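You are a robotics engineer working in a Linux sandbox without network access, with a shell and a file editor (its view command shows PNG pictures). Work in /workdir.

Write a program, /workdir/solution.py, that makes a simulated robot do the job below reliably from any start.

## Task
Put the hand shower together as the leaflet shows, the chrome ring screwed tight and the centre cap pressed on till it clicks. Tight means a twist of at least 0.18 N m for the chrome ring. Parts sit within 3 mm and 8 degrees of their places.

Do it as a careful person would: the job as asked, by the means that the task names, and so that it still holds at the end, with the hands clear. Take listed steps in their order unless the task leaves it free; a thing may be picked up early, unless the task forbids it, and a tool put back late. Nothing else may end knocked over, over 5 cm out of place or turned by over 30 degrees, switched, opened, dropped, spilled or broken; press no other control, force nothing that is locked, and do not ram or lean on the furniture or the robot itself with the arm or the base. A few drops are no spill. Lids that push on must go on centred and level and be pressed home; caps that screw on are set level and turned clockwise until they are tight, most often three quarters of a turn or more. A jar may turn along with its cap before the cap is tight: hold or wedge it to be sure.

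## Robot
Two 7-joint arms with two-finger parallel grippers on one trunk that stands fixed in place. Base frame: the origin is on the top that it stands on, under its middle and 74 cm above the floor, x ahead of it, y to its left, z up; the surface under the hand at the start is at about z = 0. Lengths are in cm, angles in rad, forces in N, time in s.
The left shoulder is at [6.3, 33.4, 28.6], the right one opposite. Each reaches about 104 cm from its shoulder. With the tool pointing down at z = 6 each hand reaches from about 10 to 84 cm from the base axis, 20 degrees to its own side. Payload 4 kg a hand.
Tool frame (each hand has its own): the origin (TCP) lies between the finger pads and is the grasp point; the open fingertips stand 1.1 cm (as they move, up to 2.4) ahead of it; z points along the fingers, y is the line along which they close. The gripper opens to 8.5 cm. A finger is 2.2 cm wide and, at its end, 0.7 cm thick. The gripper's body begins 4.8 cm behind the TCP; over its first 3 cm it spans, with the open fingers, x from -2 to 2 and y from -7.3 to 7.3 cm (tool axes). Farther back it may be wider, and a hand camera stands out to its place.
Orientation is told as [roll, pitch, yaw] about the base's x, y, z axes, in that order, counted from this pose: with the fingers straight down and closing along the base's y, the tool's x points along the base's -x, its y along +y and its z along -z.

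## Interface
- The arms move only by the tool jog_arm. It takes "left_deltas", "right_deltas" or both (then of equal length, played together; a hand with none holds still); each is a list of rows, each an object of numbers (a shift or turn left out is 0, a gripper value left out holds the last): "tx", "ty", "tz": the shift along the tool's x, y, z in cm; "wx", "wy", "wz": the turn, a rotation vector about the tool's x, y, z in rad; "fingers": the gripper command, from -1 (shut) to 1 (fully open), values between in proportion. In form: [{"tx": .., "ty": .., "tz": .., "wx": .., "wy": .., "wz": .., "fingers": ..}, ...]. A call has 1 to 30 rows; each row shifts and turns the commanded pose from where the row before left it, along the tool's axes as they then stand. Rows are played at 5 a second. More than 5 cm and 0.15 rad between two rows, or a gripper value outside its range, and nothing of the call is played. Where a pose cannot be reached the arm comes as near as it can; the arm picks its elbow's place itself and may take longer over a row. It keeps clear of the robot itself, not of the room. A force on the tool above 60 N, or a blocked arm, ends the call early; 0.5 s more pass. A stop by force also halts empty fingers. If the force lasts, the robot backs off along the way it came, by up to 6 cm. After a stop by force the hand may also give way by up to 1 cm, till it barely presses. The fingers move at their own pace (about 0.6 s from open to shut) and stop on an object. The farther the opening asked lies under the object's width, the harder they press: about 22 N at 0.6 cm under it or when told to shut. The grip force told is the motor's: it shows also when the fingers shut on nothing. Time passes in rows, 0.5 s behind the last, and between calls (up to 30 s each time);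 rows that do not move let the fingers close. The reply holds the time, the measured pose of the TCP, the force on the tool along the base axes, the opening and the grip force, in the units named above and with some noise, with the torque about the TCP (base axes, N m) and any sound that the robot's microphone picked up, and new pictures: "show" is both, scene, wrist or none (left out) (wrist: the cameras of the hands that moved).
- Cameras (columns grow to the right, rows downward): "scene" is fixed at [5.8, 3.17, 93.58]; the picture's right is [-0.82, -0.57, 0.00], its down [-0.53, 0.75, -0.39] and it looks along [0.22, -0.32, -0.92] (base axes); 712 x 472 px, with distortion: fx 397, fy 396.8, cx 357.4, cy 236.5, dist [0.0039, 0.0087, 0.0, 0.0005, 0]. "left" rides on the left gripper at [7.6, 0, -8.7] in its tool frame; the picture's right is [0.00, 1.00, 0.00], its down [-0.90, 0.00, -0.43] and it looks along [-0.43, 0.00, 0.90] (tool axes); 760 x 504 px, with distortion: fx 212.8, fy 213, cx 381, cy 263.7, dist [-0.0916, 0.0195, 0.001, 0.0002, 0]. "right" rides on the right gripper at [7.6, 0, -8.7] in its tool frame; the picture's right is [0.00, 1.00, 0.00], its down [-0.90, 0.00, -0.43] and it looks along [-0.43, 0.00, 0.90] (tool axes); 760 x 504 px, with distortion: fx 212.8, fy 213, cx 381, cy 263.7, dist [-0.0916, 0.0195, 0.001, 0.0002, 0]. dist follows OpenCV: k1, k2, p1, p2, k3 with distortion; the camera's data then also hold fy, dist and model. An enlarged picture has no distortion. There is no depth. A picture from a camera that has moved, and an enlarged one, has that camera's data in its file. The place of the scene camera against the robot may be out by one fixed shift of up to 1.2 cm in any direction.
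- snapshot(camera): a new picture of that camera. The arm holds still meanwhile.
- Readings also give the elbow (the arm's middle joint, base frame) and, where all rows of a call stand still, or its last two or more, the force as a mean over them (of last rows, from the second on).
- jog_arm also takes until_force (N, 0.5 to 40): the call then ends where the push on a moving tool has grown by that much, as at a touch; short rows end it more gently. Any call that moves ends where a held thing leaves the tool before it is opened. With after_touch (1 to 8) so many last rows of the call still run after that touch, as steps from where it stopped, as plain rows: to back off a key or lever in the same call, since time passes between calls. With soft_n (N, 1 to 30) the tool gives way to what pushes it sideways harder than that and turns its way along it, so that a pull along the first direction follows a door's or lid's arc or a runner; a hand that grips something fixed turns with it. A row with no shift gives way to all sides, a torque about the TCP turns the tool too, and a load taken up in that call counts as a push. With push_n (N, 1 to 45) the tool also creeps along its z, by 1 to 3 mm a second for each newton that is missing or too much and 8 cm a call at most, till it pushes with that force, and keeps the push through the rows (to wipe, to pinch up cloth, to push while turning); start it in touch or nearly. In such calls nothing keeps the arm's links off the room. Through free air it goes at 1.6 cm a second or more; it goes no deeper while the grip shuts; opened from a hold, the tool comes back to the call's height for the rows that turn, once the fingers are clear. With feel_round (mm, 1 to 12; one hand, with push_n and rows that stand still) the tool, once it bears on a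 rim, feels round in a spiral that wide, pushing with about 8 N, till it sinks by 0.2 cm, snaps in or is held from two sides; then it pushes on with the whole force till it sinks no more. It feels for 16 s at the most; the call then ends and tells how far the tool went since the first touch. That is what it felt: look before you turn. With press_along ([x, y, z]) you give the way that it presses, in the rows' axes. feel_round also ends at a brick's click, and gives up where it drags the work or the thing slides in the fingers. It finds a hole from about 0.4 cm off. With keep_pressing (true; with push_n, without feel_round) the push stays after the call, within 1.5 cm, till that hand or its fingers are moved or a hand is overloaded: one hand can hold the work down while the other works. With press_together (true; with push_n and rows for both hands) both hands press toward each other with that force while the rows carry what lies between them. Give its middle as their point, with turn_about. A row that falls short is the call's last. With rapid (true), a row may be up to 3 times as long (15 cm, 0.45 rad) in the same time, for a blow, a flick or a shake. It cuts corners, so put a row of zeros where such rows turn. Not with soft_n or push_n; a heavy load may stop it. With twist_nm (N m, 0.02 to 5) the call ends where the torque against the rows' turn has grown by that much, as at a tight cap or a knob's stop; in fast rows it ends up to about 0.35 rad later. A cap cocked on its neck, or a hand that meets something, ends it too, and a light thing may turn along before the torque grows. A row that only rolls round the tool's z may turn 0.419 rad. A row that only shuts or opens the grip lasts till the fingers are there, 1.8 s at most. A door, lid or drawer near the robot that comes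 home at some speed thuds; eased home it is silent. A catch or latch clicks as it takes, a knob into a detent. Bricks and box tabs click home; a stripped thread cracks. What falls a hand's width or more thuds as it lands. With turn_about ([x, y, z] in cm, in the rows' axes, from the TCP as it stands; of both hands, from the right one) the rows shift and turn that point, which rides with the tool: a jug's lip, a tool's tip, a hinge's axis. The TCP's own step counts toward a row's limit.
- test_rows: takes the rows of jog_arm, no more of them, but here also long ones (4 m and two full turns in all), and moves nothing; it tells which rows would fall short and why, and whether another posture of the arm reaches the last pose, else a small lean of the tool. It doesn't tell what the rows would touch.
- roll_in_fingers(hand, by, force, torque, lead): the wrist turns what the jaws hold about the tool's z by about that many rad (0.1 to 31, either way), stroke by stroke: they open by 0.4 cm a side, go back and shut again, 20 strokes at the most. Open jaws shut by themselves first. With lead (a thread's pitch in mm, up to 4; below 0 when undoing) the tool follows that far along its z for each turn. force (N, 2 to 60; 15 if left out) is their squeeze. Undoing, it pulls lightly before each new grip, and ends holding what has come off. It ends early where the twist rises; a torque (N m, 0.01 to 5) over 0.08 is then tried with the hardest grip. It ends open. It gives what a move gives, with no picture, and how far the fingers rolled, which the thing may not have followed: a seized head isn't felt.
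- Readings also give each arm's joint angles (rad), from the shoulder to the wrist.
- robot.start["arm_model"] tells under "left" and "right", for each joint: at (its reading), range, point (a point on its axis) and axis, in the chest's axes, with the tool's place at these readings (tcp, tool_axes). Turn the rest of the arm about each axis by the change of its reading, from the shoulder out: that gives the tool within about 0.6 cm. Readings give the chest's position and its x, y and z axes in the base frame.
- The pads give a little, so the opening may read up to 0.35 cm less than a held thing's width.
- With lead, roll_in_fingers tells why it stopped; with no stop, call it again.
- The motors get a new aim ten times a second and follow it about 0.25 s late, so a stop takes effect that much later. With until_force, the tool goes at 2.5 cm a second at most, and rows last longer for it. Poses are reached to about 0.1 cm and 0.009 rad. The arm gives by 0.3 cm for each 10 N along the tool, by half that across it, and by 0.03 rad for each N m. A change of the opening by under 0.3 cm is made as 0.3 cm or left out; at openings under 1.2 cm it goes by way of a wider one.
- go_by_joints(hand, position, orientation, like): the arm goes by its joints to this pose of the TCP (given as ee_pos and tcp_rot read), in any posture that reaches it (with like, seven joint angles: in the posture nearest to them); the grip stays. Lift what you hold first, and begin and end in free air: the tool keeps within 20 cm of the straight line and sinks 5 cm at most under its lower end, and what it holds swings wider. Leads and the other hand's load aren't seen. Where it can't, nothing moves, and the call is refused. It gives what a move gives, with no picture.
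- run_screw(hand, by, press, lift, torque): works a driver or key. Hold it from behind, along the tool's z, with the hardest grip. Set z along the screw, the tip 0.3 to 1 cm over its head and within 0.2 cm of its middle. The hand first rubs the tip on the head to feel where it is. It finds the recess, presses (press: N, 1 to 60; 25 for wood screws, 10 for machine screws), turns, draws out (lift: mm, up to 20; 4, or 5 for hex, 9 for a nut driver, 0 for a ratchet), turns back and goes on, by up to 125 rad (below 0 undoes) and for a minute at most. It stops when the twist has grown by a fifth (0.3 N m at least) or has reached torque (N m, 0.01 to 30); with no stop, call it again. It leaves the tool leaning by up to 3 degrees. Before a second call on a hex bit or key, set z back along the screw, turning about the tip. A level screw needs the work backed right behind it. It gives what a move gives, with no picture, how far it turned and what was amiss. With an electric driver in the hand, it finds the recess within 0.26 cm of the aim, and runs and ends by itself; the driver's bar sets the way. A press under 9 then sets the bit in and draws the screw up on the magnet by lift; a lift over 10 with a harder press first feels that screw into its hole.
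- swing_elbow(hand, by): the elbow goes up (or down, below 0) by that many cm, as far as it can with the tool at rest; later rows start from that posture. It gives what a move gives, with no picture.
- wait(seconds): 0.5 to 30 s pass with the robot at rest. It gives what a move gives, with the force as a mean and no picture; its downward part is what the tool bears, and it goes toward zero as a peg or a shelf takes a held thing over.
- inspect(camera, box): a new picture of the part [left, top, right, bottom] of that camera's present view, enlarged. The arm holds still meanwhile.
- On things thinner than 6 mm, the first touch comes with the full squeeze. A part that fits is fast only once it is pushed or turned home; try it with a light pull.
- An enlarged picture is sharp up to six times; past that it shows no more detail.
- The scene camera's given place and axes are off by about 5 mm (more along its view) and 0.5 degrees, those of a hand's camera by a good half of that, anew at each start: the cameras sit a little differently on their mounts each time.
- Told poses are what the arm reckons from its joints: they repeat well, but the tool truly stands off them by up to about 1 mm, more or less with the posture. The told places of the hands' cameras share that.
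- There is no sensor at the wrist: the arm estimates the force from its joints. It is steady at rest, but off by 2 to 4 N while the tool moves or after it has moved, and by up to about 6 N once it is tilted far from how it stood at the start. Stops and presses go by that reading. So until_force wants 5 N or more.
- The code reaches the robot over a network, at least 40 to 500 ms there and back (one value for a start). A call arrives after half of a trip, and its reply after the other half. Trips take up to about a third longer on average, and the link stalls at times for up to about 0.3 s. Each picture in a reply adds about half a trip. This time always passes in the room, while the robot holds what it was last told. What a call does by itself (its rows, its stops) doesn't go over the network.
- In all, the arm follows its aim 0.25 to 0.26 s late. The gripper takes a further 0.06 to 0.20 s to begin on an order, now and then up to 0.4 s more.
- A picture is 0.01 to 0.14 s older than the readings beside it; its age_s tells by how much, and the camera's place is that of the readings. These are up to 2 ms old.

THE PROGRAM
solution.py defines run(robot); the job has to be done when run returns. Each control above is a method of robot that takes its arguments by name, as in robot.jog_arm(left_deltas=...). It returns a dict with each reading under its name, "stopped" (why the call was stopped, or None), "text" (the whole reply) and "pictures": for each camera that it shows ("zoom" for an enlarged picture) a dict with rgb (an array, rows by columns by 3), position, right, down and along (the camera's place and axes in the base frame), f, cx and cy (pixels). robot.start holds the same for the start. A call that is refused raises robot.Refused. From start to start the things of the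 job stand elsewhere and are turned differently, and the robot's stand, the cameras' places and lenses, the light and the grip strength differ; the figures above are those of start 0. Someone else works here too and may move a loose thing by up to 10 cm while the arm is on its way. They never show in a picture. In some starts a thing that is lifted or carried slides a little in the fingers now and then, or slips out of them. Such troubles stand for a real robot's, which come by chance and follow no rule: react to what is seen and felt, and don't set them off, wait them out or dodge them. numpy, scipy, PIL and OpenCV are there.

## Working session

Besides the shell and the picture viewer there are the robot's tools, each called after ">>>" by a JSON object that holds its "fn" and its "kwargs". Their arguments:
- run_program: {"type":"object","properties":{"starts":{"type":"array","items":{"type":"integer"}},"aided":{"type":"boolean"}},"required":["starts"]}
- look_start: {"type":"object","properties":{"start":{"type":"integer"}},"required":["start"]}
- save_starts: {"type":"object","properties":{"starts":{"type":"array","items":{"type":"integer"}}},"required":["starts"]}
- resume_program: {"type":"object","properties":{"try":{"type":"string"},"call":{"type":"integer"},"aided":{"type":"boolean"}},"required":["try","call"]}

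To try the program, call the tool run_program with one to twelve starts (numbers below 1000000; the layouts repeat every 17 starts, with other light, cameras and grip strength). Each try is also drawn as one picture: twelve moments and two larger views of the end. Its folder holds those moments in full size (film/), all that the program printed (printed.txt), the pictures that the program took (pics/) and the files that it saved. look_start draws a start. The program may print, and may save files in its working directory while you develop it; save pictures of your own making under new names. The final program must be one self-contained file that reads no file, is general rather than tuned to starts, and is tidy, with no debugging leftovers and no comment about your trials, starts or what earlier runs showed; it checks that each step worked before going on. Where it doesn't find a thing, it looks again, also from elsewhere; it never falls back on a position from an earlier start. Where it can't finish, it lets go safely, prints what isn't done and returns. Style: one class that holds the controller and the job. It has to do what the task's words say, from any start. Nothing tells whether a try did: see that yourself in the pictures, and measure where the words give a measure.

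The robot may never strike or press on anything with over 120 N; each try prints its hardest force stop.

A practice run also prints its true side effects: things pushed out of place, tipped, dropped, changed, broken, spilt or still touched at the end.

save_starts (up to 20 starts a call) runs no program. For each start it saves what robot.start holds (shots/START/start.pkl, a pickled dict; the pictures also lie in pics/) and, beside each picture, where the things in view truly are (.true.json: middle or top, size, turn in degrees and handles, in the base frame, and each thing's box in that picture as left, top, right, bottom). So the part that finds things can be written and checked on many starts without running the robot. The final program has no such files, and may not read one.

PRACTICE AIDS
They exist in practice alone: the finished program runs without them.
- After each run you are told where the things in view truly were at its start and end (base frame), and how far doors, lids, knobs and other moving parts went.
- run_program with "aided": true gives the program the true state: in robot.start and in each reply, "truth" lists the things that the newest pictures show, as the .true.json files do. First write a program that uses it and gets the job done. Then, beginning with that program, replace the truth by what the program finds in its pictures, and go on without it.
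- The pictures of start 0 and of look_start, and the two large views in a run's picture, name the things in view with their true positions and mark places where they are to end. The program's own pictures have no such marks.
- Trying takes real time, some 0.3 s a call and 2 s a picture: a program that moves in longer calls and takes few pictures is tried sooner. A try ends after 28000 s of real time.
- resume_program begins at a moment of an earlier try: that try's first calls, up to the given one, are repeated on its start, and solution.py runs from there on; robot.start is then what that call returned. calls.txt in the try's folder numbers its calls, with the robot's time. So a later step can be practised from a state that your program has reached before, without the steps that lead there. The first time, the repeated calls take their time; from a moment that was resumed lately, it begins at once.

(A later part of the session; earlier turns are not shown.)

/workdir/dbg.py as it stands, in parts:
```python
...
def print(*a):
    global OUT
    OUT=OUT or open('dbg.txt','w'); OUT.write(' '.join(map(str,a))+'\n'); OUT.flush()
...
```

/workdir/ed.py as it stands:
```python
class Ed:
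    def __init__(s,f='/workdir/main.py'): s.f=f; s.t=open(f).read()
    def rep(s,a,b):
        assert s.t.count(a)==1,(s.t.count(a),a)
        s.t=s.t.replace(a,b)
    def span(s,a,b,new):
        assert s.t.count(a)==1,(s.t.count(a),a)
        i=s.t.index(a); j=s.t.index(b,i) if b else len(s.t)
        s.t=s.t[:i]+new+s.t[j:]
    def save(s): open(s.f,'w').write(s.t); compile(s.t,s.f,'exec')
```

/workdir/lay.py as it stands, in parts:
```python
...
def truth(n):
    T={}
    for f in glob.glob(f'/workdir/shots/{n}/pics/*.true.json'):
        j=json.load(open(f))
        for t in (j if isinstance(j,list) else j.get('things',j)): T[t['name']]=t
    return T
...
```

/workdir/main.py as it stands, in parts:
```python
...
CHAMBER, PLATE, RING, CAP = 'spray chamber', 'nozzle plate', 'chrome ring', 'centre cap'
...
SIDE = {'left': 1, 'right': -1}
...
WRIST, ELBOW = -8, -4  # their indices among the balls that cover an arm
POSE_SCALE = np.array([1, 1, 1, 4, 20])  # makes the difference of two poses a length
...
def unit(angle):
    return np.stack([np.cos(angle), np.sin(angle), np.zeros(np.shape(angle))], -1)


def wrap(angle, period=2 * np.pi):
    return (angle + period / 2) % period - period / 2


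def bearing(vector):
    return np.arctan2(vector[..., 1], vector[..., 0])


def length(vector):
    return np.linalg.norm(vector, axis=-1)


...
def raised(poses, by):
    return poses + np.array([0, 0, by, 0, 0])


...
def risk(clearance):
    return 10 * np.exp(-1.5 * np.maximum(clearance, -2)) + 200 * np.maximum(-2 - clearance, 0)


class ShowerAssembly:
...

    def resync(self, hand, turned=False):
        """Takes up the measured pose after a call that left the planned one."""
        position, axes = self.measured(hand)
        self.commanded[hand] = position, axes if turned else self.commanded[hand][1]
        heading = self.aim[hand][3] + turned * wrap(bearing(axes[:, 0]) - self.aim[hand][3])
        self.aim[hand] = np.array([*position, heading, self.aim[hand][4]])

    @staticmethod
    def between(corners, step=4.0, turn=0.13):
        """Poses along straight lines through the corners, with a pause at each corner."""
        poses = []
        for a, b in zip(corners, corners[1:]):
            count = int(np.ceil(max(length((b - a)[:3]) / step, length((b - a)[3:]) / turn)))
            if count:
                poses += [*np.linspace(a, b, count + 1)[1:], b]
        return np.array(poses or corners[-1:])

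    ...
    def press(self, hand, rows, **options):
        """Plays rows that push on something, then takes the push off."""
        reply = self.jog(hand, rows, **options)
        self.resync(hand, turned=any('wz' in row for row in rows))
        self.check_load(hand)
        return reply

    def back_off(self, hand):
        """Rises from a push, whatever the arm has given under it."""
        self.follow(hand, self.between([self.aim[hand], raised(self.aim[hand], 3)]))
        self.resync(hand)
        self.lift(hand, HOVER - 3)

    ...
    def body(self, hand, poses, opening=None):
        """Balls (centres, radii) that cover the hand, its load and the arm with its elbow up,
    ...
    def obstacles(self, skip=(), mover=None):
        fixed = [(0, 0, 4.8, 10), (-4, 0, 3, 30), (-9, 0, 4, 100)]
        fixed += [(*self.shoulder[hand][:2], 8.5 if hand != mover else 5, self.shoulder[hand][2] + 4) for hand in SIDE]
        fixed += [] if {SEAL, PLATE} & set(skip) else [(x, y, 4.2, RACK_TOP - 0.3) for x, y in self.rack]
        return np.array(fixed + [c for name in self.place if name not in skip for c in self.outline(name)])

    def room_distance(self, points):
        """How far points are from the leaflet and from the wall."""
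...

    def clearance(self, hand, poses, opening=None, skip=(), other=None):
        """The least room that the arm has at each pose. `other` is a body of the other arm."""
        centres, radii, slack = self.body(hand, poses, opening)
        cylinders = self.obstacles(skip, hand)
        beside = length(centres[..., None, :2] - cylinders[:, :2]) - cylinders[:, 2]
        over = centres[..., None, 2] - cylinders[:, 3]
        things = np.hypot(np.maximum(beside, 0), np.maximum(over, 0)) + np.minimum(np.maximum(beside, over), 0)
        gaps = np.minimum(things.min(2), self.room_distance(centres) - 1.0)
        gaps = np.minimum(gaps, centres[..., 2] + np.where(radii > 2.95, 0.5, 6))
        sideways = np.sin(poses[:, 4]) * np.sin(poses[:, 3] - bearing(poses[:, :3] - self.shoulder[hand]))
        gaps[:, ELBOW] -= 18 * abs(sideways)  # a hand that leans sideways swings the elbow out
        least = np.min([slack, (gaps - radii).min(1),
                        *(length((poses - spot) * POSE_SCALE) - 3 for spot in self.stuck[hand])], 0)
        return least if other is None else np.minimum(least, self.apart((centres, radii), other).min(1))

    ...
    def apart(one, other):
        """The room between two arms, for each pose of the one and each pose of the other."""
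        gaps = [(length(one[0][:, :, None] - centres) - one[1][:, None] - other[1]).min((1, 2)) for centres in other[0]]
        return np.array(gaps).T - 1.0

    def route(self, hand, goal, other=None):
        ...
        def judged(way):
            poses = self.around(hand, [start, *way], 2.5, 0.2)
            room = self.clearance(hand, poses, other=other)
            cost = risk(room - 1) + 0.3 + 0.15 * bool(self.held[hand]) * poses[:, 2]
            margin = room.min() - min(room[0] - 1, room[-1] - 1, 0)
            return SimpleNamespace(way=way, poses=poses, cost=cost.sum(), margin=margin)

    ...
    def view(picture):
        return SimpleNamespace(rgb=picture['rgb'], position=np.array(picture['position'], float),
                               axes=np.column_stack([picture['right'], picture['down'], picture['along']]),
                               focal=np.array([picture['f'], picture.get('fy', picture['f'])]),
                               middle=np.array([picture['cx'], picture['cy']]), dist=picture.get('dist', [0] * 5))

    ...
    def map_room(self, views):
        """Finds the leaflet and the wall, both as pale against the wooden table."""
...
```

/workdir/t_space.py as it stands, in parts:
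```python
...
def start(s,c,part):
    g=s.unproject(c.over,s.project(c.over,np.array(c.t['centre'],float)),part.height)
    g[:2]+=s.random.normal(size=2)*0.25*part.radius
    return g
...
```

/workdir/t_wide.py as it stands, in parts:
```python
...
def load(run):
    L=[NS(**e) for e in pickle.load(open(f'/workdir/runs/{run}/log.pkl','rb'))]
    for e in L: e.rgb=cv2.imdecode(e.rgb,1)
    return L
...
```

```bash
cd /workdir && cat > t_room.py <<'E'
import pickle,numpy as np,time,sys,os
from types import SimpleNamespace as NS
from main import *
from lay import truth
np.set_printoptions(precision=0,suppress=True,linewidth=200)
for n in sorted(map(int,os.listdir('shots')),key=lambda n:(n%17,n)):
    if n<int(sys.argv[1]): continue
    s=pickle.load(open(f'shots/{n}/start.pkl','rb')); A=ShowerAssembly(NS(start=s)); t0=time.time()
    sc=A.map_room([A.view(p) for p in s['pictures'].values()])
    t=truth(n)['leaflet']; aw=np.radians(t['yaw']+90); foot=np.array(t['centre'])*[1,1,0]-9.65*unit(aw); e=A.leaflet[0]-foot
    print(n%17,n,'%.1f'%sc,'e %.1f %.1f %.0f'%(e@unit(aw),e@unit(aw+np.pi/2),np.degrees(wrap(A.leaflet[1]-aw))),'w %.0f %.0f'%(A.wall[0],np.degrees(A.wall[1])),*[f'{A.aim[h][:3]} c{A.clearance(h,A.aim[h][None])[0]:.0f}/{A.clearance(h,raised(A.aim[h],max(0,33.5-A.aim[h][2]))[None])[0]:.0f}' for h in SIDE])
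E
python t_room.py 50
```

```text
0 68 4.2 e -0.4 0.0 -1 w 72 -1 [37. -2. 26.] c6/6 [ 32. -49.  34.] c2/2
1 69 3.2 e -0.4 -0.1 0 w 82 0 [44. 14. 31.] c3/3 [ 43. -16.  26.] c2/2
2 70 3.9 e 0.2 0.1 -0 w 44 -90 [50. 22. 28.] c0/0 [ 43. -17.  28.] c2/2
3 54 3.5 e 0.0 0.3 -0 w 63 44 [44. 14. 28.] c3/3 [ 42. -18.  28.] c2/2
3 71 3.9 e -0.2 0.0 -2 w 62 44 [44. 13. 31.] c3/3 [ 48. -25.  30.] c-1/-1
4 72 4.2 e -0.2 0.1 0 w 72 0 [38. -1. 25.] c6/6 [ 44. -42.  32.] c-0/-0
5 73 4.4 e -0.2 -0.3 -1 w 44 90 [49. 24. 26.] c-1/-1 [ 41. -20.  34.] c1/1
6 57 3.8 e 0.5 -0.3 0 w 47 91 [43. 17. 34.] c2/2 [ 47. -28.  27.] c-1/-1
6 74 3.3 e -0.2 0.3 -1 w 46 93 [43. 17. 26.] c2/2 [ 49. -23.  27.] c-0/-0
7 75 3.5 e -0.2 0.4 -2 w 48 91 [48. 25. 31.] c-1/-1 [37. -9. 34.] c4/4
8 76 3.8 e -0.3 0.2 -0 w 62 45 [38.  0. 25.] c6/6 [ 51. -52.  28.] c2/2
9 77 3.1 e -0.3 -0.7 1 w 66 44 [44. 13. 27.] c3/3 [ 46. -29.  35.] c-2/-2
10 78 4.3 e -0.0 0.0 1 w 60 46 [54. -1. 30.] c4/4 [ 39. -42.  31.] c0/0
11 79 4.0 e 0.1 -0.2 -1 w 72 2 [38. -2. 26.] c6/6 [ 39. -54.  33.] c4/4
12 80 4.3 e -0.0 -0.3 1 w 48 -91 [43. 18. 35.] c2/2 [ 43. -16.  33.] c2/2
13 64 3.6 e -0.1 -0.3 1 w 50 -86 [42. 18. 32.] c2/2 [ 41. -20.  34.] c1/1
13 81 3.6 e 0.3 -0.1 1 w 50 -86 [49. 23. 25.] c-0/-0 [ 42. -19.  34.] c2/2
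14 65 3.6 e -0.5 0.4 -1 w 60 46 [54. -1. 31.] c4/4 [ 46. -52.  33.] c3/3
14 82 2.9 e 0.5 -1.2 3 w 63 44 [54. -1. 30.] c4/4 [ 45. -38.  29.] c-1/-1
15 66 4.8 e 0.1 -0.5 -1 w 44 93 [39. 25. 33.] c0/0 [ 44. -12.  27.] c3/3
15 83 2.7 e -0.2 -0.6 1 w 50 89 [48. 25. 26.] c-1/-1 [ 44. -14.  34.] c3/3
16 67 3.7 e 0.2 -0.6 1 w 68 1 [38. -1. 25.] c6/6 [ 49. -51.  25.] c2/2
```

```bash
cd /workdir && python - <<'E'
from ed import Ed
e=Ed()
e.span("    def clearance(self, hand, poses, opening=None, skip=(), other=None):","    @staticmethod\n    def apart(",'''    def clearances(self, hand, poses, opening=None, skip=(), other=None):
        """The room that the arm has at each pose, with a row for each kind of limit. `other` is the other arm's body."""
        centres, radii, slack = self.body(hand, poses, opening)
        sideways = np.sin(poses[:, 4]) * np.sin(poses[:, 3] - bearing(poses[:, :3] - self.shoulder[hand]))
        sizes = np.tile(radii, (len(poses), 1))
        sizes[:, ELBOW] += 18 * abs(sideways)  # a hand that leans sideways swings the elbow out
        cylinders = self.obstacles(skip, hand)
        beside = length(centres[..., None, :2] - cylinders[:, :2]) - cylinders[:, 2]
        over = centres[..., None, 2] - cylinders[:, 3]
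        things = np.hypot(np.maximum(beside, 0), np.maximum(over, 0)) + np.minimum(np.maximum(beside, over), 0)
        table = centres[..., 2] + np.where(radii > 2.95, 0.5, 6)
        rows = [(gaps - sizes).min(1) for gaps in (things.min(2), self.room_distance(centres) - 1, table)]
        rows += [slack, *(length((poses - spot) * POSE_SCALE) - 3 for spot in self.stuck[hand])]
        return np.array(rows + ([] if other is None else [self.apart((centres, radii), other).min(1)]))

    def clearance(self, hand, poses, *arguments, **options):
        return self.clearances(hand, poses, *arguments, **options).min(0)

''')
e.rep("""            room = self.clearance(hand, poses, other=other)
            cost = risk(room - 1) + 0.3 + 0.15 * bool(self.held[hand]) * poses[:, 2]
            margin = room.min() - min(room[0] - 1, room[-1] - 1, 0)
""","""            room = self.clearances(hand, poses, other=other)
            cost = risk(room - 1).sum(0) + 0.3 + 0.15 * bool(self.held[hand]) * poses[:, 2]
            margin = (room.min(1) - np.minimum(room[:, [0, -1]].min(1) - 1, 0)).min()
""")
e.save()
E
cat t_plan.py | head -80; cat lay.py
```

```text
import pickle,numpy as np,time,sys
from types import SimpleNamespace as NS
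from main import *
from lay import truth
def setup(n):
    s=pickle.load(open(f'/workdir/shots/{n}/start.pkl','rb')); A=ShowerAssembly(NS(start=s))
    A.map_room([A.view(p) for p in s['pictures'].values()])
    for k,t in truth(n).items():
        c=np.array(t['centre']); a=np.radians(t['yaw'])
        if k=='shower handle': A.place[HANDLE]=np.array([*(c-8.05*unit(a))[:2],3,a+np.pi])
        elif k!='leaflet': A.place[k]=np.array([*c[:2],PARTS[k].height+1.1*(k in(SEAL,PLATE)),a+np.pi*(k==DISC)])
    A.rack=[A.place[k][:2] for k in (SEAL,PLATE)]
    return A
if __name__=='__main__':
  for n in map(int,sys.argv[1:]) if sys.argv[1:] else range(17):
    A=setup(n); t0=time.time(); c=A.work_cost(A.place[HANDLE]); sp=A.screw_plan(A.place[HANDLE])
    print(f'--- {n} head',A.place[HANDLE].round(1),'work %.1f screw %.1f %s span %.1f'%(c,sp[0],sp[1],sp[2][0,3]-sp[2][1,3]),sp[3].round(2),'%.2fs'%(time.time()-t0))
    if c>=8:
        goals=A.free_places(HANDLE,60); costs=np.array([A.work_cost(g) for g in goals]); goals=goals[costs<costs.min()+2]
        d,h,g,goal=A.plan(HANDLE,goals)
        print('   move: min work %.1f detour %.1f'%(costs.min(),d),h,g.round(2),goal.round(1),'%.1fs'%(time.time()-t0))
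        if costs.min()+d/4+3<c: A.place[HANDLE]=goal
    out=[]
    for name in STEPS:
        c,h,g,_=A.plan(name,A.seats(name,A.place[HANDLE]),A.place[HANDLE]); s='%s %s %.1f l%.2f'%(name.split()[-1][:4] if name!=SEAL else 'seal',h[0],c,g[4])
        if c>12:
            spots=A.free_places(name,5); d,h,g,spot=A.plan(name,spots); s+=' [stage %s %.1f l%.2f'%(h[0],d,g[4])
            if d+6<c:
                A.place[name]=spot
                c,h,g,_=A.plan(name,A.seats(name,A.place[HANDLE]),A.place[HANDLE]); s+=' then %s %.1f'%(h[0],c)
            s+=']'
        out.append(s); del A.place[name]
    print('   ',' | '.join(out),'%.1fs'%(time.time()-t0))
import json,glob,numpy as np,cv2,pickle
def truth(n):
    T={}
    for f in glob.glob(f'/workdir/shots/{n}/pics/*.true.json'):
        j=json.load(open(f))
        for t in (j if isinstance(j,list) else j.get('things',j)): T[t['name']]=t
    return T
if __name__=='__main__':
    print(open('shots/0/pics/000_scene.true.json').read()[:700])
    ims=[]
    col={'seal ring':(0,0,0),'inlet strainer':(0,0,255),'diverter disc':(255,0,0),'pulse wheel':(0,140,255),'spray chamber':(0,160,0),'nozzle plate':(180,180,180),'chrome ring':(90,90,90),'centre cap':(120,0,120)}
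    for n in range(17):
        T=truth(n); im=np.full((330,390,3),255,np.uint8)
        P=lambda x,y:(int(195-y*2.7),int(290-x*2.7))
        for y in(-33.4,33.4): cv2.circle(im,P(6.3,y),22,(200,200,200),-1); cv2.circle(im,P(6.3,y),int(73*2.7),(225,225,225),1)
        cv2.circle(im,P(0,0),12,(100,100,100),-1)
        for k,t in T.items():
            c=np.array(t['centre']); a=np.radians(t['yaw']); u=np.array([np.cos(a),np.sin(a),0]); v=np.array([-u[1],u[0],0])
            if k=='leaflet':
                cv2.polylines(im,[np.array([P(*(c+21*i*u+9.65*j*v)[:2]) for i,j in((1,1),(1,-1),(-1,-1),(-1,1))])],True,(0,100,100),1); cv2.line(im,P(*(c+21*u-9.65*v)[:2]),P(*(c-21*u-9.65*v)[:2]),(0,100,100),3)
            elif k=='shower handle':
                cv2.circle(im,P(*(c-8.05*u)[:2]),8,(200,100,200),-1); cv2.line(im,P(*(c-8*u)[:2]),P(*(c+11*u)[:2]),(200,100,200),6)
            else: cv2.circle(im,P(*c[:2]),max(3,int(t['size'][0]*1.35)),col[k],-1)
        cv2.putText(im,f'{n} ({len(T)})',(5,20),0,.6,(0,0,0),1); cv2.rectangle(im,(0,0),(389,329),(0,0,0),1); ims.append(im)
    ims+=[ims[0]*0+255]*3
    cv2.imwrite('v/a.png',np.vstack([np.hstack(ims[i*5:i*5+5]) for i in range(4)]))
    s=pickle.load(open('shots/0/start.pkl','rb')); print(s.keys()); print(json.dumps(s['arm_model'],default=lambda a:np.asarray(a).tolist()))
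```

```bash
cd /workdir && grep -B4 "SLIP" runs/046_start120/dbg.txt | sed 's/  */ /g' | cut -c1-220; grep -h "took" runs/046_start120/dbg.txt | sed 's/  */ /g' | tail -6; echo; grep -h SLIP runs/04[0-6]_*/dbg.txt runs/03[3-9]_*/dbg.txt | sed 's/  */ /g' | awk '{print $4,$5}' | sed 's/\[.*//' | sort | uniq -c; echo; grep -h -A1 "HEARD" runs/04[0-6]_*/dbg.txt runs/03[3-9]_*/dbg.txt | grep -o "press [0-9]*" | sort | uniq -c;  grep -h "HEARD" runs/04[0-6]_*/dbg.txt | sed 's/.*HEARD//' | sort | uniq -c
```

```text
[260 t376] grasp width 4.63
[260 t376] took [0.01 0. 1.68 2.09 0. ] 4.63 [45.38 8.41 3.3 0.52 0. ] [-0.4, -0.2, -0.2]
[263 t380] locate_head handle [0.95, 0.99] [51.82 -8.86 5.3 0.26] moved 0.04 err [-0.01 0.02 2.3 -1.01] tilt 0
 [264] STOPPED stopped in row 6 (left hand): the held thing left the tool; the commanded pose is now the measured one
[264 t382] SLIP nozzle plate [51.85 -8.87 9.33 -0.79 0. ] since grip 6.5 s
--
[325 t484] grasp width 4.63
[325 t484] took [0.03 0. 1.78 5.24 0. ] 4.63 [35.48 -0.76 2.2 0.19 0. ] [-1.3, -1.5, -1.1]
[328 t488] locate_head handle [0.98, 0.99] [51.81 -8.85 5.3 0.26] moved 0.02 err [-0.03 0.03 2.3 -1.01] tilt 0
 [329] STOPPED stopped in row 5 (left hand): the held thing left the tool; the commanded pose is now the measured one
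[329 t490] SLIP nozzle plate [51.71 -8.76 11.45 -0.79 0. ] since grip 5.4 s
--
[381 t575] grasp width 4.63
[381 t575] took [0.02 0. 1.69 5.24 0. ] 4.63 [32.52 -0.23 2.2 -0.3 0. ] [0.9, -2.4, -0.2]
[384 t578] locate_head handle [0.99, 0.99] [51.85 -8.81 5.3 0.26] moved 0.05 err [ 0.01 0.07 2.3 -1.01] tilt 0
 [385] STOPPED stopped in row 6 (left hand): the held thing left the tool; the commanded pose is now the measured one
[385 t580] SLIP nozzle plate [51.78 -8.85 9.42 -0.79 0. ] since grip 5.1 s
[325 t484] took [0.03 0. 1.78 5.24 0. ] 4.63 [35.48 -0.76 2.2 0.19 0. ] [-1.3, -1.5, -1.1]
[381 t575] took [0.02 0. 1.69 5.24 0. ] 4.63 [32.52 -0.23 2.2 -0.3 0. ] [0.9, -2.4, -0.2]
[443 t680] took [-0. 0. 1.79 0.26 0. ] 4.8 [20.83 3.38 2.2 1.26 0. ] [-1.5, -2.7, 1.4]
[474 t720] took [-0. 0. -0.27 0. 0. ] 5.8 [ 43.91 -34.08 3.46 -0. 0. ] [-2.0, -0.7, 2.3]
[506 t766] took [-15.97 0. -0.1 3.14 0. ] 2.48 [ 36.53 -13.11 2.84 -2.88 0. ] [-1.2, -1.8, -0.6]
[564 t876] took [0.02 0. 1.63 4.97 0. ] 1.6 [22.08 -7.77 2.88 -1.31 0. ] [-2.9, -2.4, 1.0]

      2 centre cap
      3 chrome ring
      1 diverter disc
      4 handle 
      1 inlet strainer
      7 nozzle plate
      5 seal ring
      3 spray chamber

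      7 press 15
     20 press 25
      4 press 35
     17  snap
      4  thud
      1  thud, thud
```

```bash
cd /workdir && for f in runs/04[0-6]_*/dbg.txt runs/03[3-9]_*/dbg.txt; do awk -v f=$(dirname $f | sed 's/runs.//') '/grasp width/{w=$NF} /take (left|right)/{h=$4} /SLIP/{gsub(/ +/," "); print f,h,w,$0}' $f; done | sed 's/since grip//; s/\[[0-9]* t[0-9]*\] SLIP//' | cut -c1-110; echo; for f in runs/04[46]_*/dbg.txt; do awk '/take (left|right) nozzle/{h=$4;on=1} on&&/grasp width/{printf "%s%s ",substr(h,1,1),$NF; on=0}' $f; done
```

```text
042_start60 right 4.63  spray chamber [42.49 -3.47 13.11 0.2 0.06]  2.7 s
042_start60 right 4.63  nozzle plate [19.48 0.58 11.73 2.6 0.03]  4.1 s
042_start60 right 5.72  chrome ring [35.54 1.03 6.02 0.79 0. ]  1.3 s
042_start61 right 0.56  seal ring [27.81 20.74 9.06 1.26 0.51]  20.8 s
042_start61 right 0.56  seal ring [34.4 14.54 13.04 1.3 0. ]  3.2 s
042_start61 right 4.64  nozzle plate [ 34.56 -10.55 6.92 1.89 0.6 ]  3.6 s
044_start102 left 2.27  handle [ 21.16 -19.07 5.36 -0.88 0. ]  1.4 s
046_start112 right 1.0  inlet strainer [20.87 -5.54 8.27 0.2 -0.15]  2.8 s
046_start120 left 4.63  nozzle plate [51.85 -8.87 9.33 -0.79 0. ]  6.5 s
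046_start120 left 4.63  nozzle plate [51.71 -8.76 11.45 -0.79 0. ]  5.4 s
046_start120 left 4.63  nozzle plate [51.78 -8.85 9.42 -0.79 0. ]  5.1 s
046_start122 right 0.55  seal ring [18.81 16.25 6.08 1.31 0. ]  1.3 s
033_start11 left   spray chamber [ 19.87 -12.64 8.46 -2.24 0. ]  4.4 s
033_start11 left   nozzle plate [ 27.93 -15.97 12.71 -1.02 0. ]  5.2 s
033_start16 left   handle [ 16.7 -26.9 5.61 1.53 -0.3 ]  1.6 s
033_start6 right   seal ring [16.92 10.86 6.16 1.31 0. ]  0.8 s
033_start8 left   handle [ 23.04 -15.49 5.29 -2.16 0. ]  1.3 s
034_start37 left   handle [ 19.05 -15.5 5.39 -1.68 0. ]  1.3 s
034_start45 right   diverter disc [26.36 -0.76 7.9 0.83 0. ]  3.5 s
034_start45 left   nozzle plate [ 25.86 -15.72 14.48 -0.55 0. ]  4.2 s
038_start14 right   centre cap [ 47.63 -15.3 8.4 0.79 0.05]  3.5 s
039_start47 right 4.79  spray chamber [49.82 -0.62 7.55 0.48 0. ]  2.6 s
039_start47 right 5.67  chrome ring [48.12 8.17 5.92 0.79 0. ]  1.4 s
039_start49 right 1.57  centre cap [76.48 -9.95 8.62 0.22 0.3 ]  3.0 s
039_start54 right 0.55  seal ring [ 24.39 -14.2 13.04 1.05 0. ]  5.6 s
039_start57 right 5.53  chrome ring [23.13 8.84 4.92 -1.56 -0.6 ]  1.2 s

r4.63 l4.8 r4.64 r4.65 r4.62 l4.63 r4.65 r4.81 r4.79 l4.62 l4.65 l4.63 l4.63 l4.63 r4.8 r4.8 r4.8 r4.64 
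```

```bash
cd /workdir && python - <<'E'
from ed import Ed
e=Ed()
e.rep("""        self.state.update(reply)
        return reply
""","""        self.state.update(reply)
        self.clicked |= RING in self.done and 'snap' in str(reply.get('heard'))
        return reply
""")
e.rep("""        self.done = []
""","""        self.done = []
        self.clicked = False
""")
e.rep("""        clicked = any(self.press(hand, [{}] * 8, push_n=force).get('heard') for force in (15, 25, 35, 45, 45))
        self.back_off(hand)
        if not clicked:
""","""        for force in (15, 25, 35, 45, 45):
            if not self.clicked:
                self.press(hand, [{}] * 8, push_n=force)
        self.back_off(hand)
        if not self.clicked:
""")
e.save()
E
cp main.py main_v10.py; cat > rep3.py <<'E'
import sys,glob,re
for d in sorted(glob.glob(f'/workdir/runs/{sys.argv[1]}_*'),key=lambda d:int(d.split('start')[1])):
    L=open(d+'/dbg.txt').read().split('\n'); out=[]
    for l in L:
        l=re.sub(r'\s+',' ',l)
        if 'PRINT' in l: out.append(re.sub(r'PRINT (Mishap: )?(the )?','',l.split(' < ')[0]).replace('slipped out of the fingers','slip').replace('is no longer','no longer').replace(' in the fingers','')[:110])
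        elif 'RESCUE' in l: out.append('R(%s t%s c%s)'%(l.split('RESCUE')[1].split()[1],re.search(r'tilt (\d+)',l).group(1),re.search(r'cost (\d+)',l).group(1)))
        elif 'TEXT' in l or 'blocked' in l or 'force on the tool' in l and 'STOPPED' in l: out.append('!!'+l[:130])
        elif 'TURNS after centre' in l: out.append('T'+str([int(x) for x in re.findall(r"': (-?\d+)",l)]))
        m=re.search(r'elbow.*room ([\d.]+)',l)
        if m and float(m.group(1))<8: out.append('elbow '+m.group(1))
    print(d.split('start')[1],L[-2].split(' end')[0],'; '.join(out[:int(sys.argv[2]) if len(sys.argv)>2 else 14]))
E
```

```text
(no output)
```

>>> {"fn": "run_program", "kwargs": {"starts": [117,123,124,125,126,127,128,129,130,131,132,83], "aided": true}}

```text
start 117: the program ran to its end; ended at 623 s after 474 calls; force stops 0; side effects: none; picture: runs/048_start117/film.png
truly, at the start (base frame, cm): shower handle middle [50.7, 10.0, 3.4], turned -79.0 degrees; seal ring middle [19.0, 11.0, 1.3], turned 0.0 degrees; inlet strainer middle [43.1, 11.0, 0.8], turned -29.0 degrees; diverter disc middle [37.2, 11.0, 0.5], turned 117.0 degrees; pulse wheel middle [29.1, -7.9, 0.5], turned -144.0 degrees; spray chamber middle [60.6, 9.9, 0.7], turned -33.0 degrees; nozzle plate middle [27.0, 11.0, 1.4], turned 0.0 degrees; chrome ring middle [69.7, 12.9, 1.8], turned -46.0 degrees; centre cap middle [80.1, -11.4, 0.6], turned 46.0 degrees; leaflet middle [43.7, 33.3, 13.3], turned 0.0 degrees
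truly, at the end (base frame, cm): shower handle middle [50.9, 10.5, 3.4], turned -83.0 degrees; seal ring middle [50.0, 18.5, 2.2], turned 7.0 degrees; inlet strainer middle [49.8, 19.8, 3.1], turned -120.0 degrees; diverter disc middle [50.0, 18.5, 3.5], turned -87.0 degrees; pulse wheel middle [50.0, 18.5, 4.5], turned -87.0 degrees; spray chamber middle [50.0, 18.5, 4.7], turned -86.0 degrees; nozzle plate middle [49.9, 18.5, 5.5], turned -83.0 degrees; chrome ring middle [50.0, 18.5, 4.2], turned -63.0 degrees; centre cap middle [50.0, 18.5, 6.5], turned 143.0 degrees; leaflet middle [43.7, 33.3, 13.3], turned 0.0 degrees

start 123: the program ran to its end; ended at 746 s after 516 calls; force stops 0; side effects: none; picture: runs/048_start123/film.png
truly, at the start (base frame, cm): shower handle middle [19.7, -12.6, 3.4], turned 85.0 degrees; seal ring middle [36.0, 6.0, 1.3], turned -90.0 degrees; inlet strainer middle [25.9, -22.3, 0.8], turned 88.0 degrees; diverter disc middle [23.6, 17.0, 0.5], turned -7.0 degrees; pulse wheel middle [35.4, 14.4, 0.5], turned 147.0 degrees; spray chamber middle [17.8, -52.5, 0.7], turned 71.0 degrees; nozzle plate middle [36.0, -2.0, 1.4], turned -90.0 degrees; chrome ring middle [31.5, -54.7, 1.8], turned -126.0 degrees; centre cap middle [29.1, -36.8, 0.6], turned 161.0 degrees; leaflet middle [56.1, -25.6, 13.3], turned -97.0 degrees
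truly, at the end (base frame, cm): shower handle middle [16.7, -11.7, 3.4], turned 178.0 degrees; seal ring middle [24.8, -12.0, 2.2], turned -94.0 degrees; inlet strainer middle [26.1, -12.0, 3.1], turned 171.0 degrees; diverter disc middle [24.8, -12.0, 3.5], turned -178.0 degrees; pulse wheel middle [24.8, -11.9, 4.5], turned 146.0 degrees; spray chamber middle [24.8, -12.0, 4.7], turned -176.0 degrees; nozzle plate middle [24.8, -12.0, 5.5], turned -176.0 degrees; chrome ring middle [24.8, -11.9, 4.2], turned -133.0 degrees; centre cap middle [24.8, -11.9, 6.5], turned 160.0 degrees; leaflet middle [56.1, -25.6, 13.3], turned -97.0 degrees

start 124: the program ran to its end; ended at 664 s after 433 calls; force stops 0; side effects: none; picture: runs/048_start124/film.png
truly, at the start (base frame, cm): shower handle middle [45.1, -11.6, 3.4], turned -6.0 degrees; seal ring middle [14.0, 6.0, 1.3], turned 0.0 degrees; inlet strainer middle [49.5, 10.1, 0.8], turned 117.0 degrees; diverter disc middle [28.4, -2.7, 0.5], turned 125.0 degrees; pulse wheel middle [40.5, 12.1, 0.5], turned 152.0 degrees; spray chamber middle [58.6, -1.7, 0.7], turned -94.0 degrees; nozzle plate middle [22.3, 6.6, 1.4], turned 2.0 degrees; chrome ring middle [60.8, 12.4, 1.8], turned -104.0 degrees; centre cap middle [61.8, -13.4, 0.6], turned 56.0 degrees; leaflet middle [45.9, 28.9, 13.3], turned 4.0 degrees
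truly, at the end (base frame, cm): shower handle middle [45.7, -11.2, 3.4], turned -3.0 degrees; seal ring middle [37.8, -10.7, 2.2], turned 0.0 degrees; diverter disc middle [37.7, -10.7, 3.5], turned -4.0 degrees; pulse wheel middle [37.7, -10.7, 4.5], turned 135.0 degrees; spray chamber middle [37.7, -10.7, 4.7], turned 177.0 degrees; nozzle plate middle [37.7, -10.7, 5.5], turned -3.0 degrees; chrome ring middle [37.7, -10.7, 4.2], turned -122.0 degrees; centre cap middle [37.7, -10.7, 6.5], turned 53.0 degrees; leaflet middle [45.9, 28.9, 13.3], turned 4.0 degrees

start 125: the program ran to its end; ended at 747 s after 500 calls; force stops 0; side effects: none; picture: runs/048_start125/film.png
truly, at the start (base frame, cm): shower handle middle [57.6, -1.2, 3.4], turned -168.0 degrees; seal ring middle [19.4, 10.3, 1.3], turned -2.0 degrees; inlet strainer middle [54.2, -19.3, 0.8], turned 145.0 degrees; diverter disc middle [27.8, -7.9, 0.5], turned 174.0 degrees; pulse wheel middle [43.0, -3.2, 0.5], turned 83.0 degrees; spray chamber middle [68.0, 11.4, 0.7], turned -106.0 degrees; nozzle plate middle [27.0, 11.0, 1.4], turned 0.0 degrees; chrome ring middle [83.4, 2.1, 1.8], turned -40.0 degrees; centre cap middle [38.9, -0.2, 0.6], turned 13.0 degrees; leaflet middle [54.8, 28.6, 13.3], turned -3.0 degrees
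truly, at the end (base frame, cm): shower handle middle [57.7, -0.6, 3.4], turned -171.0 degrees; seal ring middle [65.6, 0.7, 2.2], turned -8.0 degrees; inlet strainer middle [66.9, 0.9, 3.1], turned 135.0 degrees; diverter disc middle [65.6, 0.7, 3.5], turned -172.0 degrees; pulse wheel middle [65.6, 0.7, 4.5], turned 100.0 degrees; spray chamber middle [65.6, 0.7, 4.7], turned 11.0 degrees; nozzle plate middle [65.6, 0.7, 5.5], turned 11.0 degrees; chrome ring middle [65.6, 0.7, 4.2], turned -117.0 degrees; centre cap middle [65.6, 0.7, 6.5], turned 5.0 degrees; leaflet middle [54.8, 28.6, 13.3], turned -3.0 degrees

start 126: the program ran to its end; ended at 829 s after 529 calls; force stops 0; side effects: none; picture: runs/048_start126/film.png
truly, at the start (base frame, cm): shower handle middle [67.2, 2.0, 3.4], turned 31.0 degrees; seal ring middle [29.5, 10.4, 1.3], turned 0.0 degrees; inlet strainer middle [18.8, 15.0, 0.8], turned 133.0 degrees; diverter disc middle [50.3, -4.6, 0.5], turned 96.0 degrees; pulse wheel middle [50.5, 5.2, 0.5], turned -111.0 degrees; spray chamber middle [89.3, 3.0, 0.7], turned -155.0 degrees; nozzle plate middle [37.0, 12.2, 1.4], turned 0.0 degrees; chrome ring middle [47.9, 14.7, 1.8], turned 18.0 degrees; centre cap middle [84.3, -13.7, 0.6], turned 126.0 degrees; leaflet middle [59.9, 30.5, 13.3], turned 1.0 degrees
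truly, at the end (base frame, cm): shower handle middle [48.1, -18.9, 3.4], turned -27.0 degrees; seal ring middle [41.0, -15.3, 2.2], turned -3.0 degrees; inlet strainer middle [39.8, -14.7, 3.1], turned 30.0 degrees; diverter disc middle [41.0, -15.2, 3.5], turned -27.0 degrees; pulse wheel middle [41.0, -15.3, 4.5], turned -114.0 degrees; spray chamber middle [41.0, -15.3, 4.7], turned 148.0 degrees; nozzle plate middle [41.0, -15.2, 5.5], turned -23.0 degrees; chrome ring middle [41.0, -15.3, 4.2], turned 11.0 degrees; centre cap middle [41.0, -15.3, 6.5], turned 81.0 degrees; leaflet middle [59.9, 30.5, 13.3], turned 1.0 degrees

start 127: the program ran to its end; ended at 726 s after 440 calls; force stops 0; side effects: none; picture: runs/048_start127/film.png
truly, at the start (base frame, cm): shower handle middle [16.5, -17.7, 3.4], turned -126.0 degrees; seal ring middle [17.7, 19.1, 1.3], turned -45.0 degrees; inlet strainer middle [28.7, -17.0, 0.8], turned 32.0 degrees; diverter disc middle [27.8, 27.8, 0.5], turned 41.0 degrees; pulse wheel middle [38.4, -0.2, 0.5], turned 129.0 degrees; spray chamber middle [46.4, -21.8, 0.7], turned -72.0 degrees; nozzle plate middle [22.7, 12.8, 1.4], turned -46.0 degrees; chrome ring middle [39.2, -12.1, 1.8], turned 127.0 degrees; centre cap middle [28.7, -31.1, 0.6], turned 149.0 degrees; leaflet middle [56.1, 8.1, 13.3], turned -45.0 degrees
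truly, at the end (base frame, cm): shower handle middle [15.5, -12.3, 3.4], turned 179.0 degrees; seal ring middle [23.6, -12.4, 2.2], turned -21.0 degrees; inlet strainer middle [24.9, -12.5, 3.1], turned 76.0 degrees; diverter disc middle [23.5, -12.5, 3.5], turned 179.0 degrees; pulse wheel middle [23.6, -12.5, 4.5], turned 84.0 degrees; spray chamber middle [23.6, -12.4, 4.7], turned -7.0 degrees; nozzle plate middle [23.6, -12.5, 5.5], turned -11.0 degrees; chrome ring middle [23.6, -12.4, 4.2], turned 113.0 degrees; centre cap middle [23.6, -12.4, 6.5], turned 149.0 degrees; leaflet middle [56.1, 8.1, 13.3], turned -45.0 degrees

start 128: the program ran to its end; ended at 576 s after 405 calls; force stops 0; side effects: none; picture: runs/048_start128/film.png
truly, at the start (base frame, cm): shower handle middle [24.7, -8.4, 3.4], turned -34.0 degrees; seal ring middle [14.1, 22.6, 1.3], turned -45.0 degrees; inlet strainer middle [36.1, -16.9, 0.8], turned 101.0 degrees; diverter disc middle [30.9, 11.7, 0.5], turned 79.0 degrees; pulse wheel middle [11.9, 13.3, 0.5], turned 86.0 degrees; spray chamber middle [44.5, -4.1, 0.7], turned -74.0 degrees; nozzle plate middle [20.1, 17.2, 1.4], turned -36.0 degrees; chrome ring middle [35.5, 1.0, 1.8], turned -46.0 degrees; centre cap middle [43.6, -21.8, 0.6], turned 145.0 degrees; leaflet middle [49.7, 20.1, 13.3], turned -50.0 degrees
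truly, at the end (base frame, cm): shower handle middle [25.0, -8.9, 3.4], turned -34.0 degrees; seal ring middle [18.4, -4.4, 2.2], turned 41.0 degrees; inlet strainer middle [17.2, -3.6, 3.1], turned 110.0 degrees; diverter disc middle [18.4, -4.4, 3.5], turned -36.0 degrees; pulse wheel middle [18.3, -4.4, 4.5], turned 57.0 degrees; spray chamber middle [18.3, -4.3, 4.7], turned -36.0 degrees; nozzle plate middle [18.4, -4.3, 5.5], turned -35.0 degrees; chrome ring middle [18.3, -4.4, 4.2], turned -62.0 degrees; centre cap middle [18.3, -4.4, 6.5], turned 127.0 degrees; leaflet middle [49.7, 20.1, 13.3], turned -50.0 degrees

start 129: the program ran to its end; ended at 685 s after 452 calls; force stops 0; side effects: none; picture: runs/048_start129/film.png
truly, at the start (base frame, cm): shower handle middle [27.8, -27.2, 3.4], turned 158.0 degrees; seal ring middle [17.7, 19.0, 1.3], turned -47.0 degrees; inlet strainer middle [8.4, 3.0, 0.8], turned 144.0 degrees; diverter disc middle [19.6, 2.7, 0.5], turned 115.0 degrees; pulse wheel middle [44.1, -2.0, 0.5], turned -90.0 degrees; spray chamber middle [31.8, -6.7, 0.7], turned 10.0 degrees; nozzle plate middle [23.3, 13.4, 1.4], turned -45.0 degrees; chrome ring middle [55.8, -16.7, 1.8], turned 27.0 degrees; centre cap middle [50.7, -31.1, 0.6], turned 29.0 degrees; leaflet middle [56.0, 15.5, 13.3], turned -47.0 degrees
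truly, at the end (base frame, cm): shower handle middle [27.5, -26.5, 3.4], turned 157.0 degrees; seal ring middle [34.9, -29.7, 2.2], turned 114.0 degrees; diverter disc middle [34.9, -29.7, 3.5], turned 157.0 degrees; pulse wheel middle [34.9, -29.7, 4.5], turned -115.0 degrees; spray chamber middle [34.9, -29.7, 4.7], turned -22.0 degrees; nozzle plate middle [34.9, -29.7, 5.5], turned -22.0 degrees; chrome ring middle [34.9, -29.7, 4.2], turned 53.0 degrees; centre cap middle [34.9, -29.7, 6.5], turned 37.0 degrees; leaflet middle [56.0, 15.5, 13.3], turned -47.0 degrees

start 130: the program ran to its end; ended at 640 s after 431 calls; force stops 0; side effects: none; picture: runs/048_start130/film.png
truly, at the start (base frame, cm): shower handle middle [31.2, -25.2, 3.4], turned 6.0 degrees; seal ring middle [36.7, 10.5, 1.3], turned -92.0 degrees; inlet strainer middle [18.4, -5.3, 0.8], turned 170.0 degrees; diverter disc middle [19.7, 13.9, 0.5], turned 23.0 degrees; pulse wheel middle [12.1, -7.0, 0.5], turned -104.0 degrees; spray chamber middle [14.9, -15.1, 0.7], turned -154.0 degrees; nozzle plate middle [36.0, 3.0, 1.4], turned -90.0 degrees; chrome ring middle [30.3, -49.7, 1.8], turned -150.0 degrees; centre cap middle [23.5, -32.9, 0.6], turned -22.0 degrees; leaflet middle [56.1, -15.8, 13.3], turned -88.0 degrees
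truly, at the end (base frame, cm): shower handle middle [33.2, -28.4, 3.4], turned -88.0 degrees; seal ring middle [32.9, -20.4, 2.2], turned -90.0 degrees; inlet strainer middle [32.9, -19.1, 3.1], turned 74.0 degrees; diverter disc middle [32.9, -20.4, 3.5], turned -90.0 degrees; pulse wheel middle [32.9, -20.4, 4.5], turned -87.0 degrees; spray chamber middle [32.9, -20.4, 4.7], turned -90.0 degrees; nozzle plate middle [32.9, -20.4, 5.5], turned -90.0 degrees; chrome ring middle [32.9, -20.4, 4.2], turned -161.0 degrees; centre cap middle [32.9, -20.4, 6.5], turned -20.0 degrees; leaflet middle [56.1, -15.8, 13.3], turned -88.0 degrees

start 131: the program ran to its end; ended at 561 s after 413 calls; force stops 0; side effects: none; picture: runs/048_start131/film.png
truly, at the start (base frame, cm): shower handle middle [37.5, 4.0, 3.4], turned -40.0 degrees; seal ring middle [80.7, -10.9, 1.3], turned 180.0 degrees; inlet strainer middle [72.8, -16.9, 0.8], turned -24.0 degrees; diverter disc middle [75.4, 14.6, 0.5], turned 22.0 degrees; pulse wheel middle [53.6, 14.2, 0.5], turned 20.0 degrees; spray chamber middle [54.7, -3.5, 0.7], turned 165.0 degrees; nozzle plate middle [73.0, -11.0, 1.4], turned 180.0 degrees; chrome ring middle [51.0, -11.6, 1.8], turned 70.0 degrees; centre cap middle [30.3, -11.8, 0.6], turned -174.0 degrees; leaflet middle [62.3, -30.9, 13.3], turned 178.0 degrees
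truly, at the end (base frame, cm): shower handle middle [37.1, 3.9, 3.4], turned -41.0 degrees; seal ring middle [31.0, 9.2, 2.2], turned -98.0 degrees; inlet strainer middle [30.0, 10.0, 3.1], turned 25.0 degrees; diverter disc middle [31.0, 9.2, 3.5], turned -42.0 degrees; pulse wheel middle [31.0, 9.2, 4.5], turned 2.0 degrees; spray chamber middle [31.0, 9.2, 4.7], turned 136.0 degrees; nozzle plate middle [31.0, 9.2, 5.5], turned 137.0 degrees; chrome ring middle [31.0, 9.2, 4.2], turned 64.0 degrees; centre cap middle [31.0, 9.2, 6.5], turned 175.0 degrees; leaflet middle [62.3, -30.9, 13.3], turned 178.0 degrees

start 132: the program ran to its end; ended at 1508 s after 923 calls; force stops 0; side effects: none; picture: runs/048_start132/film.png
truly, at the start (base frame, cm): shower handle middle [32.7, 10.8, 3.4], turned -117.0 degrees; seal ring middle [79.7, -10.9, 1.3], turned 180.0 degrees; inlet strainer middle [57.5, -0.5, 0.8], turned 127.0 degrees; diverter disc middle [72.4, 9.5, 0.5], turned -131.0 degrees; pulse wheel middle [81.6, -0.3, 0.5], turned -172.0 degrees; spray chamber middle [56.5, -11.4, 0.7], turned -104.0 degrees; nozzle plate middle [73.0, -11.0, 1.4], turned 180.0 degrees; chrome ring middle [48.8, 5.2, 1.8], turned 110.0 degrees; centre cap middle [21.0, -2.1, 0.6], turned 99.0 degrees
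truly, at the end (base frame, cm): shower handle middle [33.4, 11.0, 3.4], turned -120.0 degrees; seal ring middle [37.4, 18.0, 2.2], turned 111.0 degrees; inlet strainer middle [38.1, 19.1, 3.1], turned 156.0 degrees; diverter disc middle [37.4, 18.0, 3.5], turned -120.0 degrees; pulse wheel middle [37.5, 17.9, 4.5], turned 106.0 degrees; spray chamber middle [37.5, 17.9, 4.7], turned -121.0 degrees; nozzle plate middle [37.5, 18.0, 5.6], turned 63.0 degrees; chrome ring middle [48.8, 5.2, 1.8], turned 110.0 degrees; centre cap middle [21.0, -2.1, 0.6], turned 99.0 degrees
Giving up: too many mishaps in one step. Not done: nozzle plate, chrome ring, centre cap.

start 83: the program ran to its end; ended at 924 s after 490 calls; force stops 0; side effects: none; picture: runs/048_start83/film.png
truly, at the start (base frame, cm): shower handle middle [50.7, 10.0, 3.4], turned -79.0 degrees; seal ring middle [19.0, 11.0, 1.3], turned 0.0 degrees; inlet strainer middle [43.1, 11.0, 0.8], turned -29.0 degrees; diverter disc middle [37.2, 11.0, 0.5], turned 117.0 degrees; pulse wheel middle [29.1, -7.9, 0.5], turned -144.0 degrees; spray chamber middle [60.6, 9.9, 0.7], turned -33.0 degrees; nozzle plate middle [27.0, 11.0, 1.4], turned 0.0 degrees; chrome ring middle [69.7, 12.9, 1.8], turned -46.0 degrees; centre cap middle [80.1, -11.4, 0.6], turned 46.0 degrees; leaflet middle [43.7, 33.3, 13.3], turned 0.0 degrees
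truly, at the end (base frame, cm): shower handle middle [51.0, 9.8, 3.4], turned -78.0 degrees; seal ring middle [49.3, 17.7, 2.2], turned 139.0 degrees; inlet strainer middle [49.0, 19.0, 3.1], turned -107.0 degrees; diverter disc middle [49.3, 17.7, 3.5], turned -80.0 degrees; pulse wheel middle [49.3, 17.7, 4.5], turned -77.0 degrees; spray chamber middle [49.3, 17.7, 4.7], turned -79.0 degrees; nozzle plate middle [49.3, 17.7, 5.5], turned -79.0 degrees; chrome ring middle [49.3, 17.7, 4.2], turned -53.0 degrees; centre cap middle [49.3, 17.7, 6.5], turned 124.0 degrees; leaflet middle [43.7, 33.3, 13.3], turned 0.0 degrees
```

```bash
cd /workdir; python rep3.py 047
```

```text
(no output)
```

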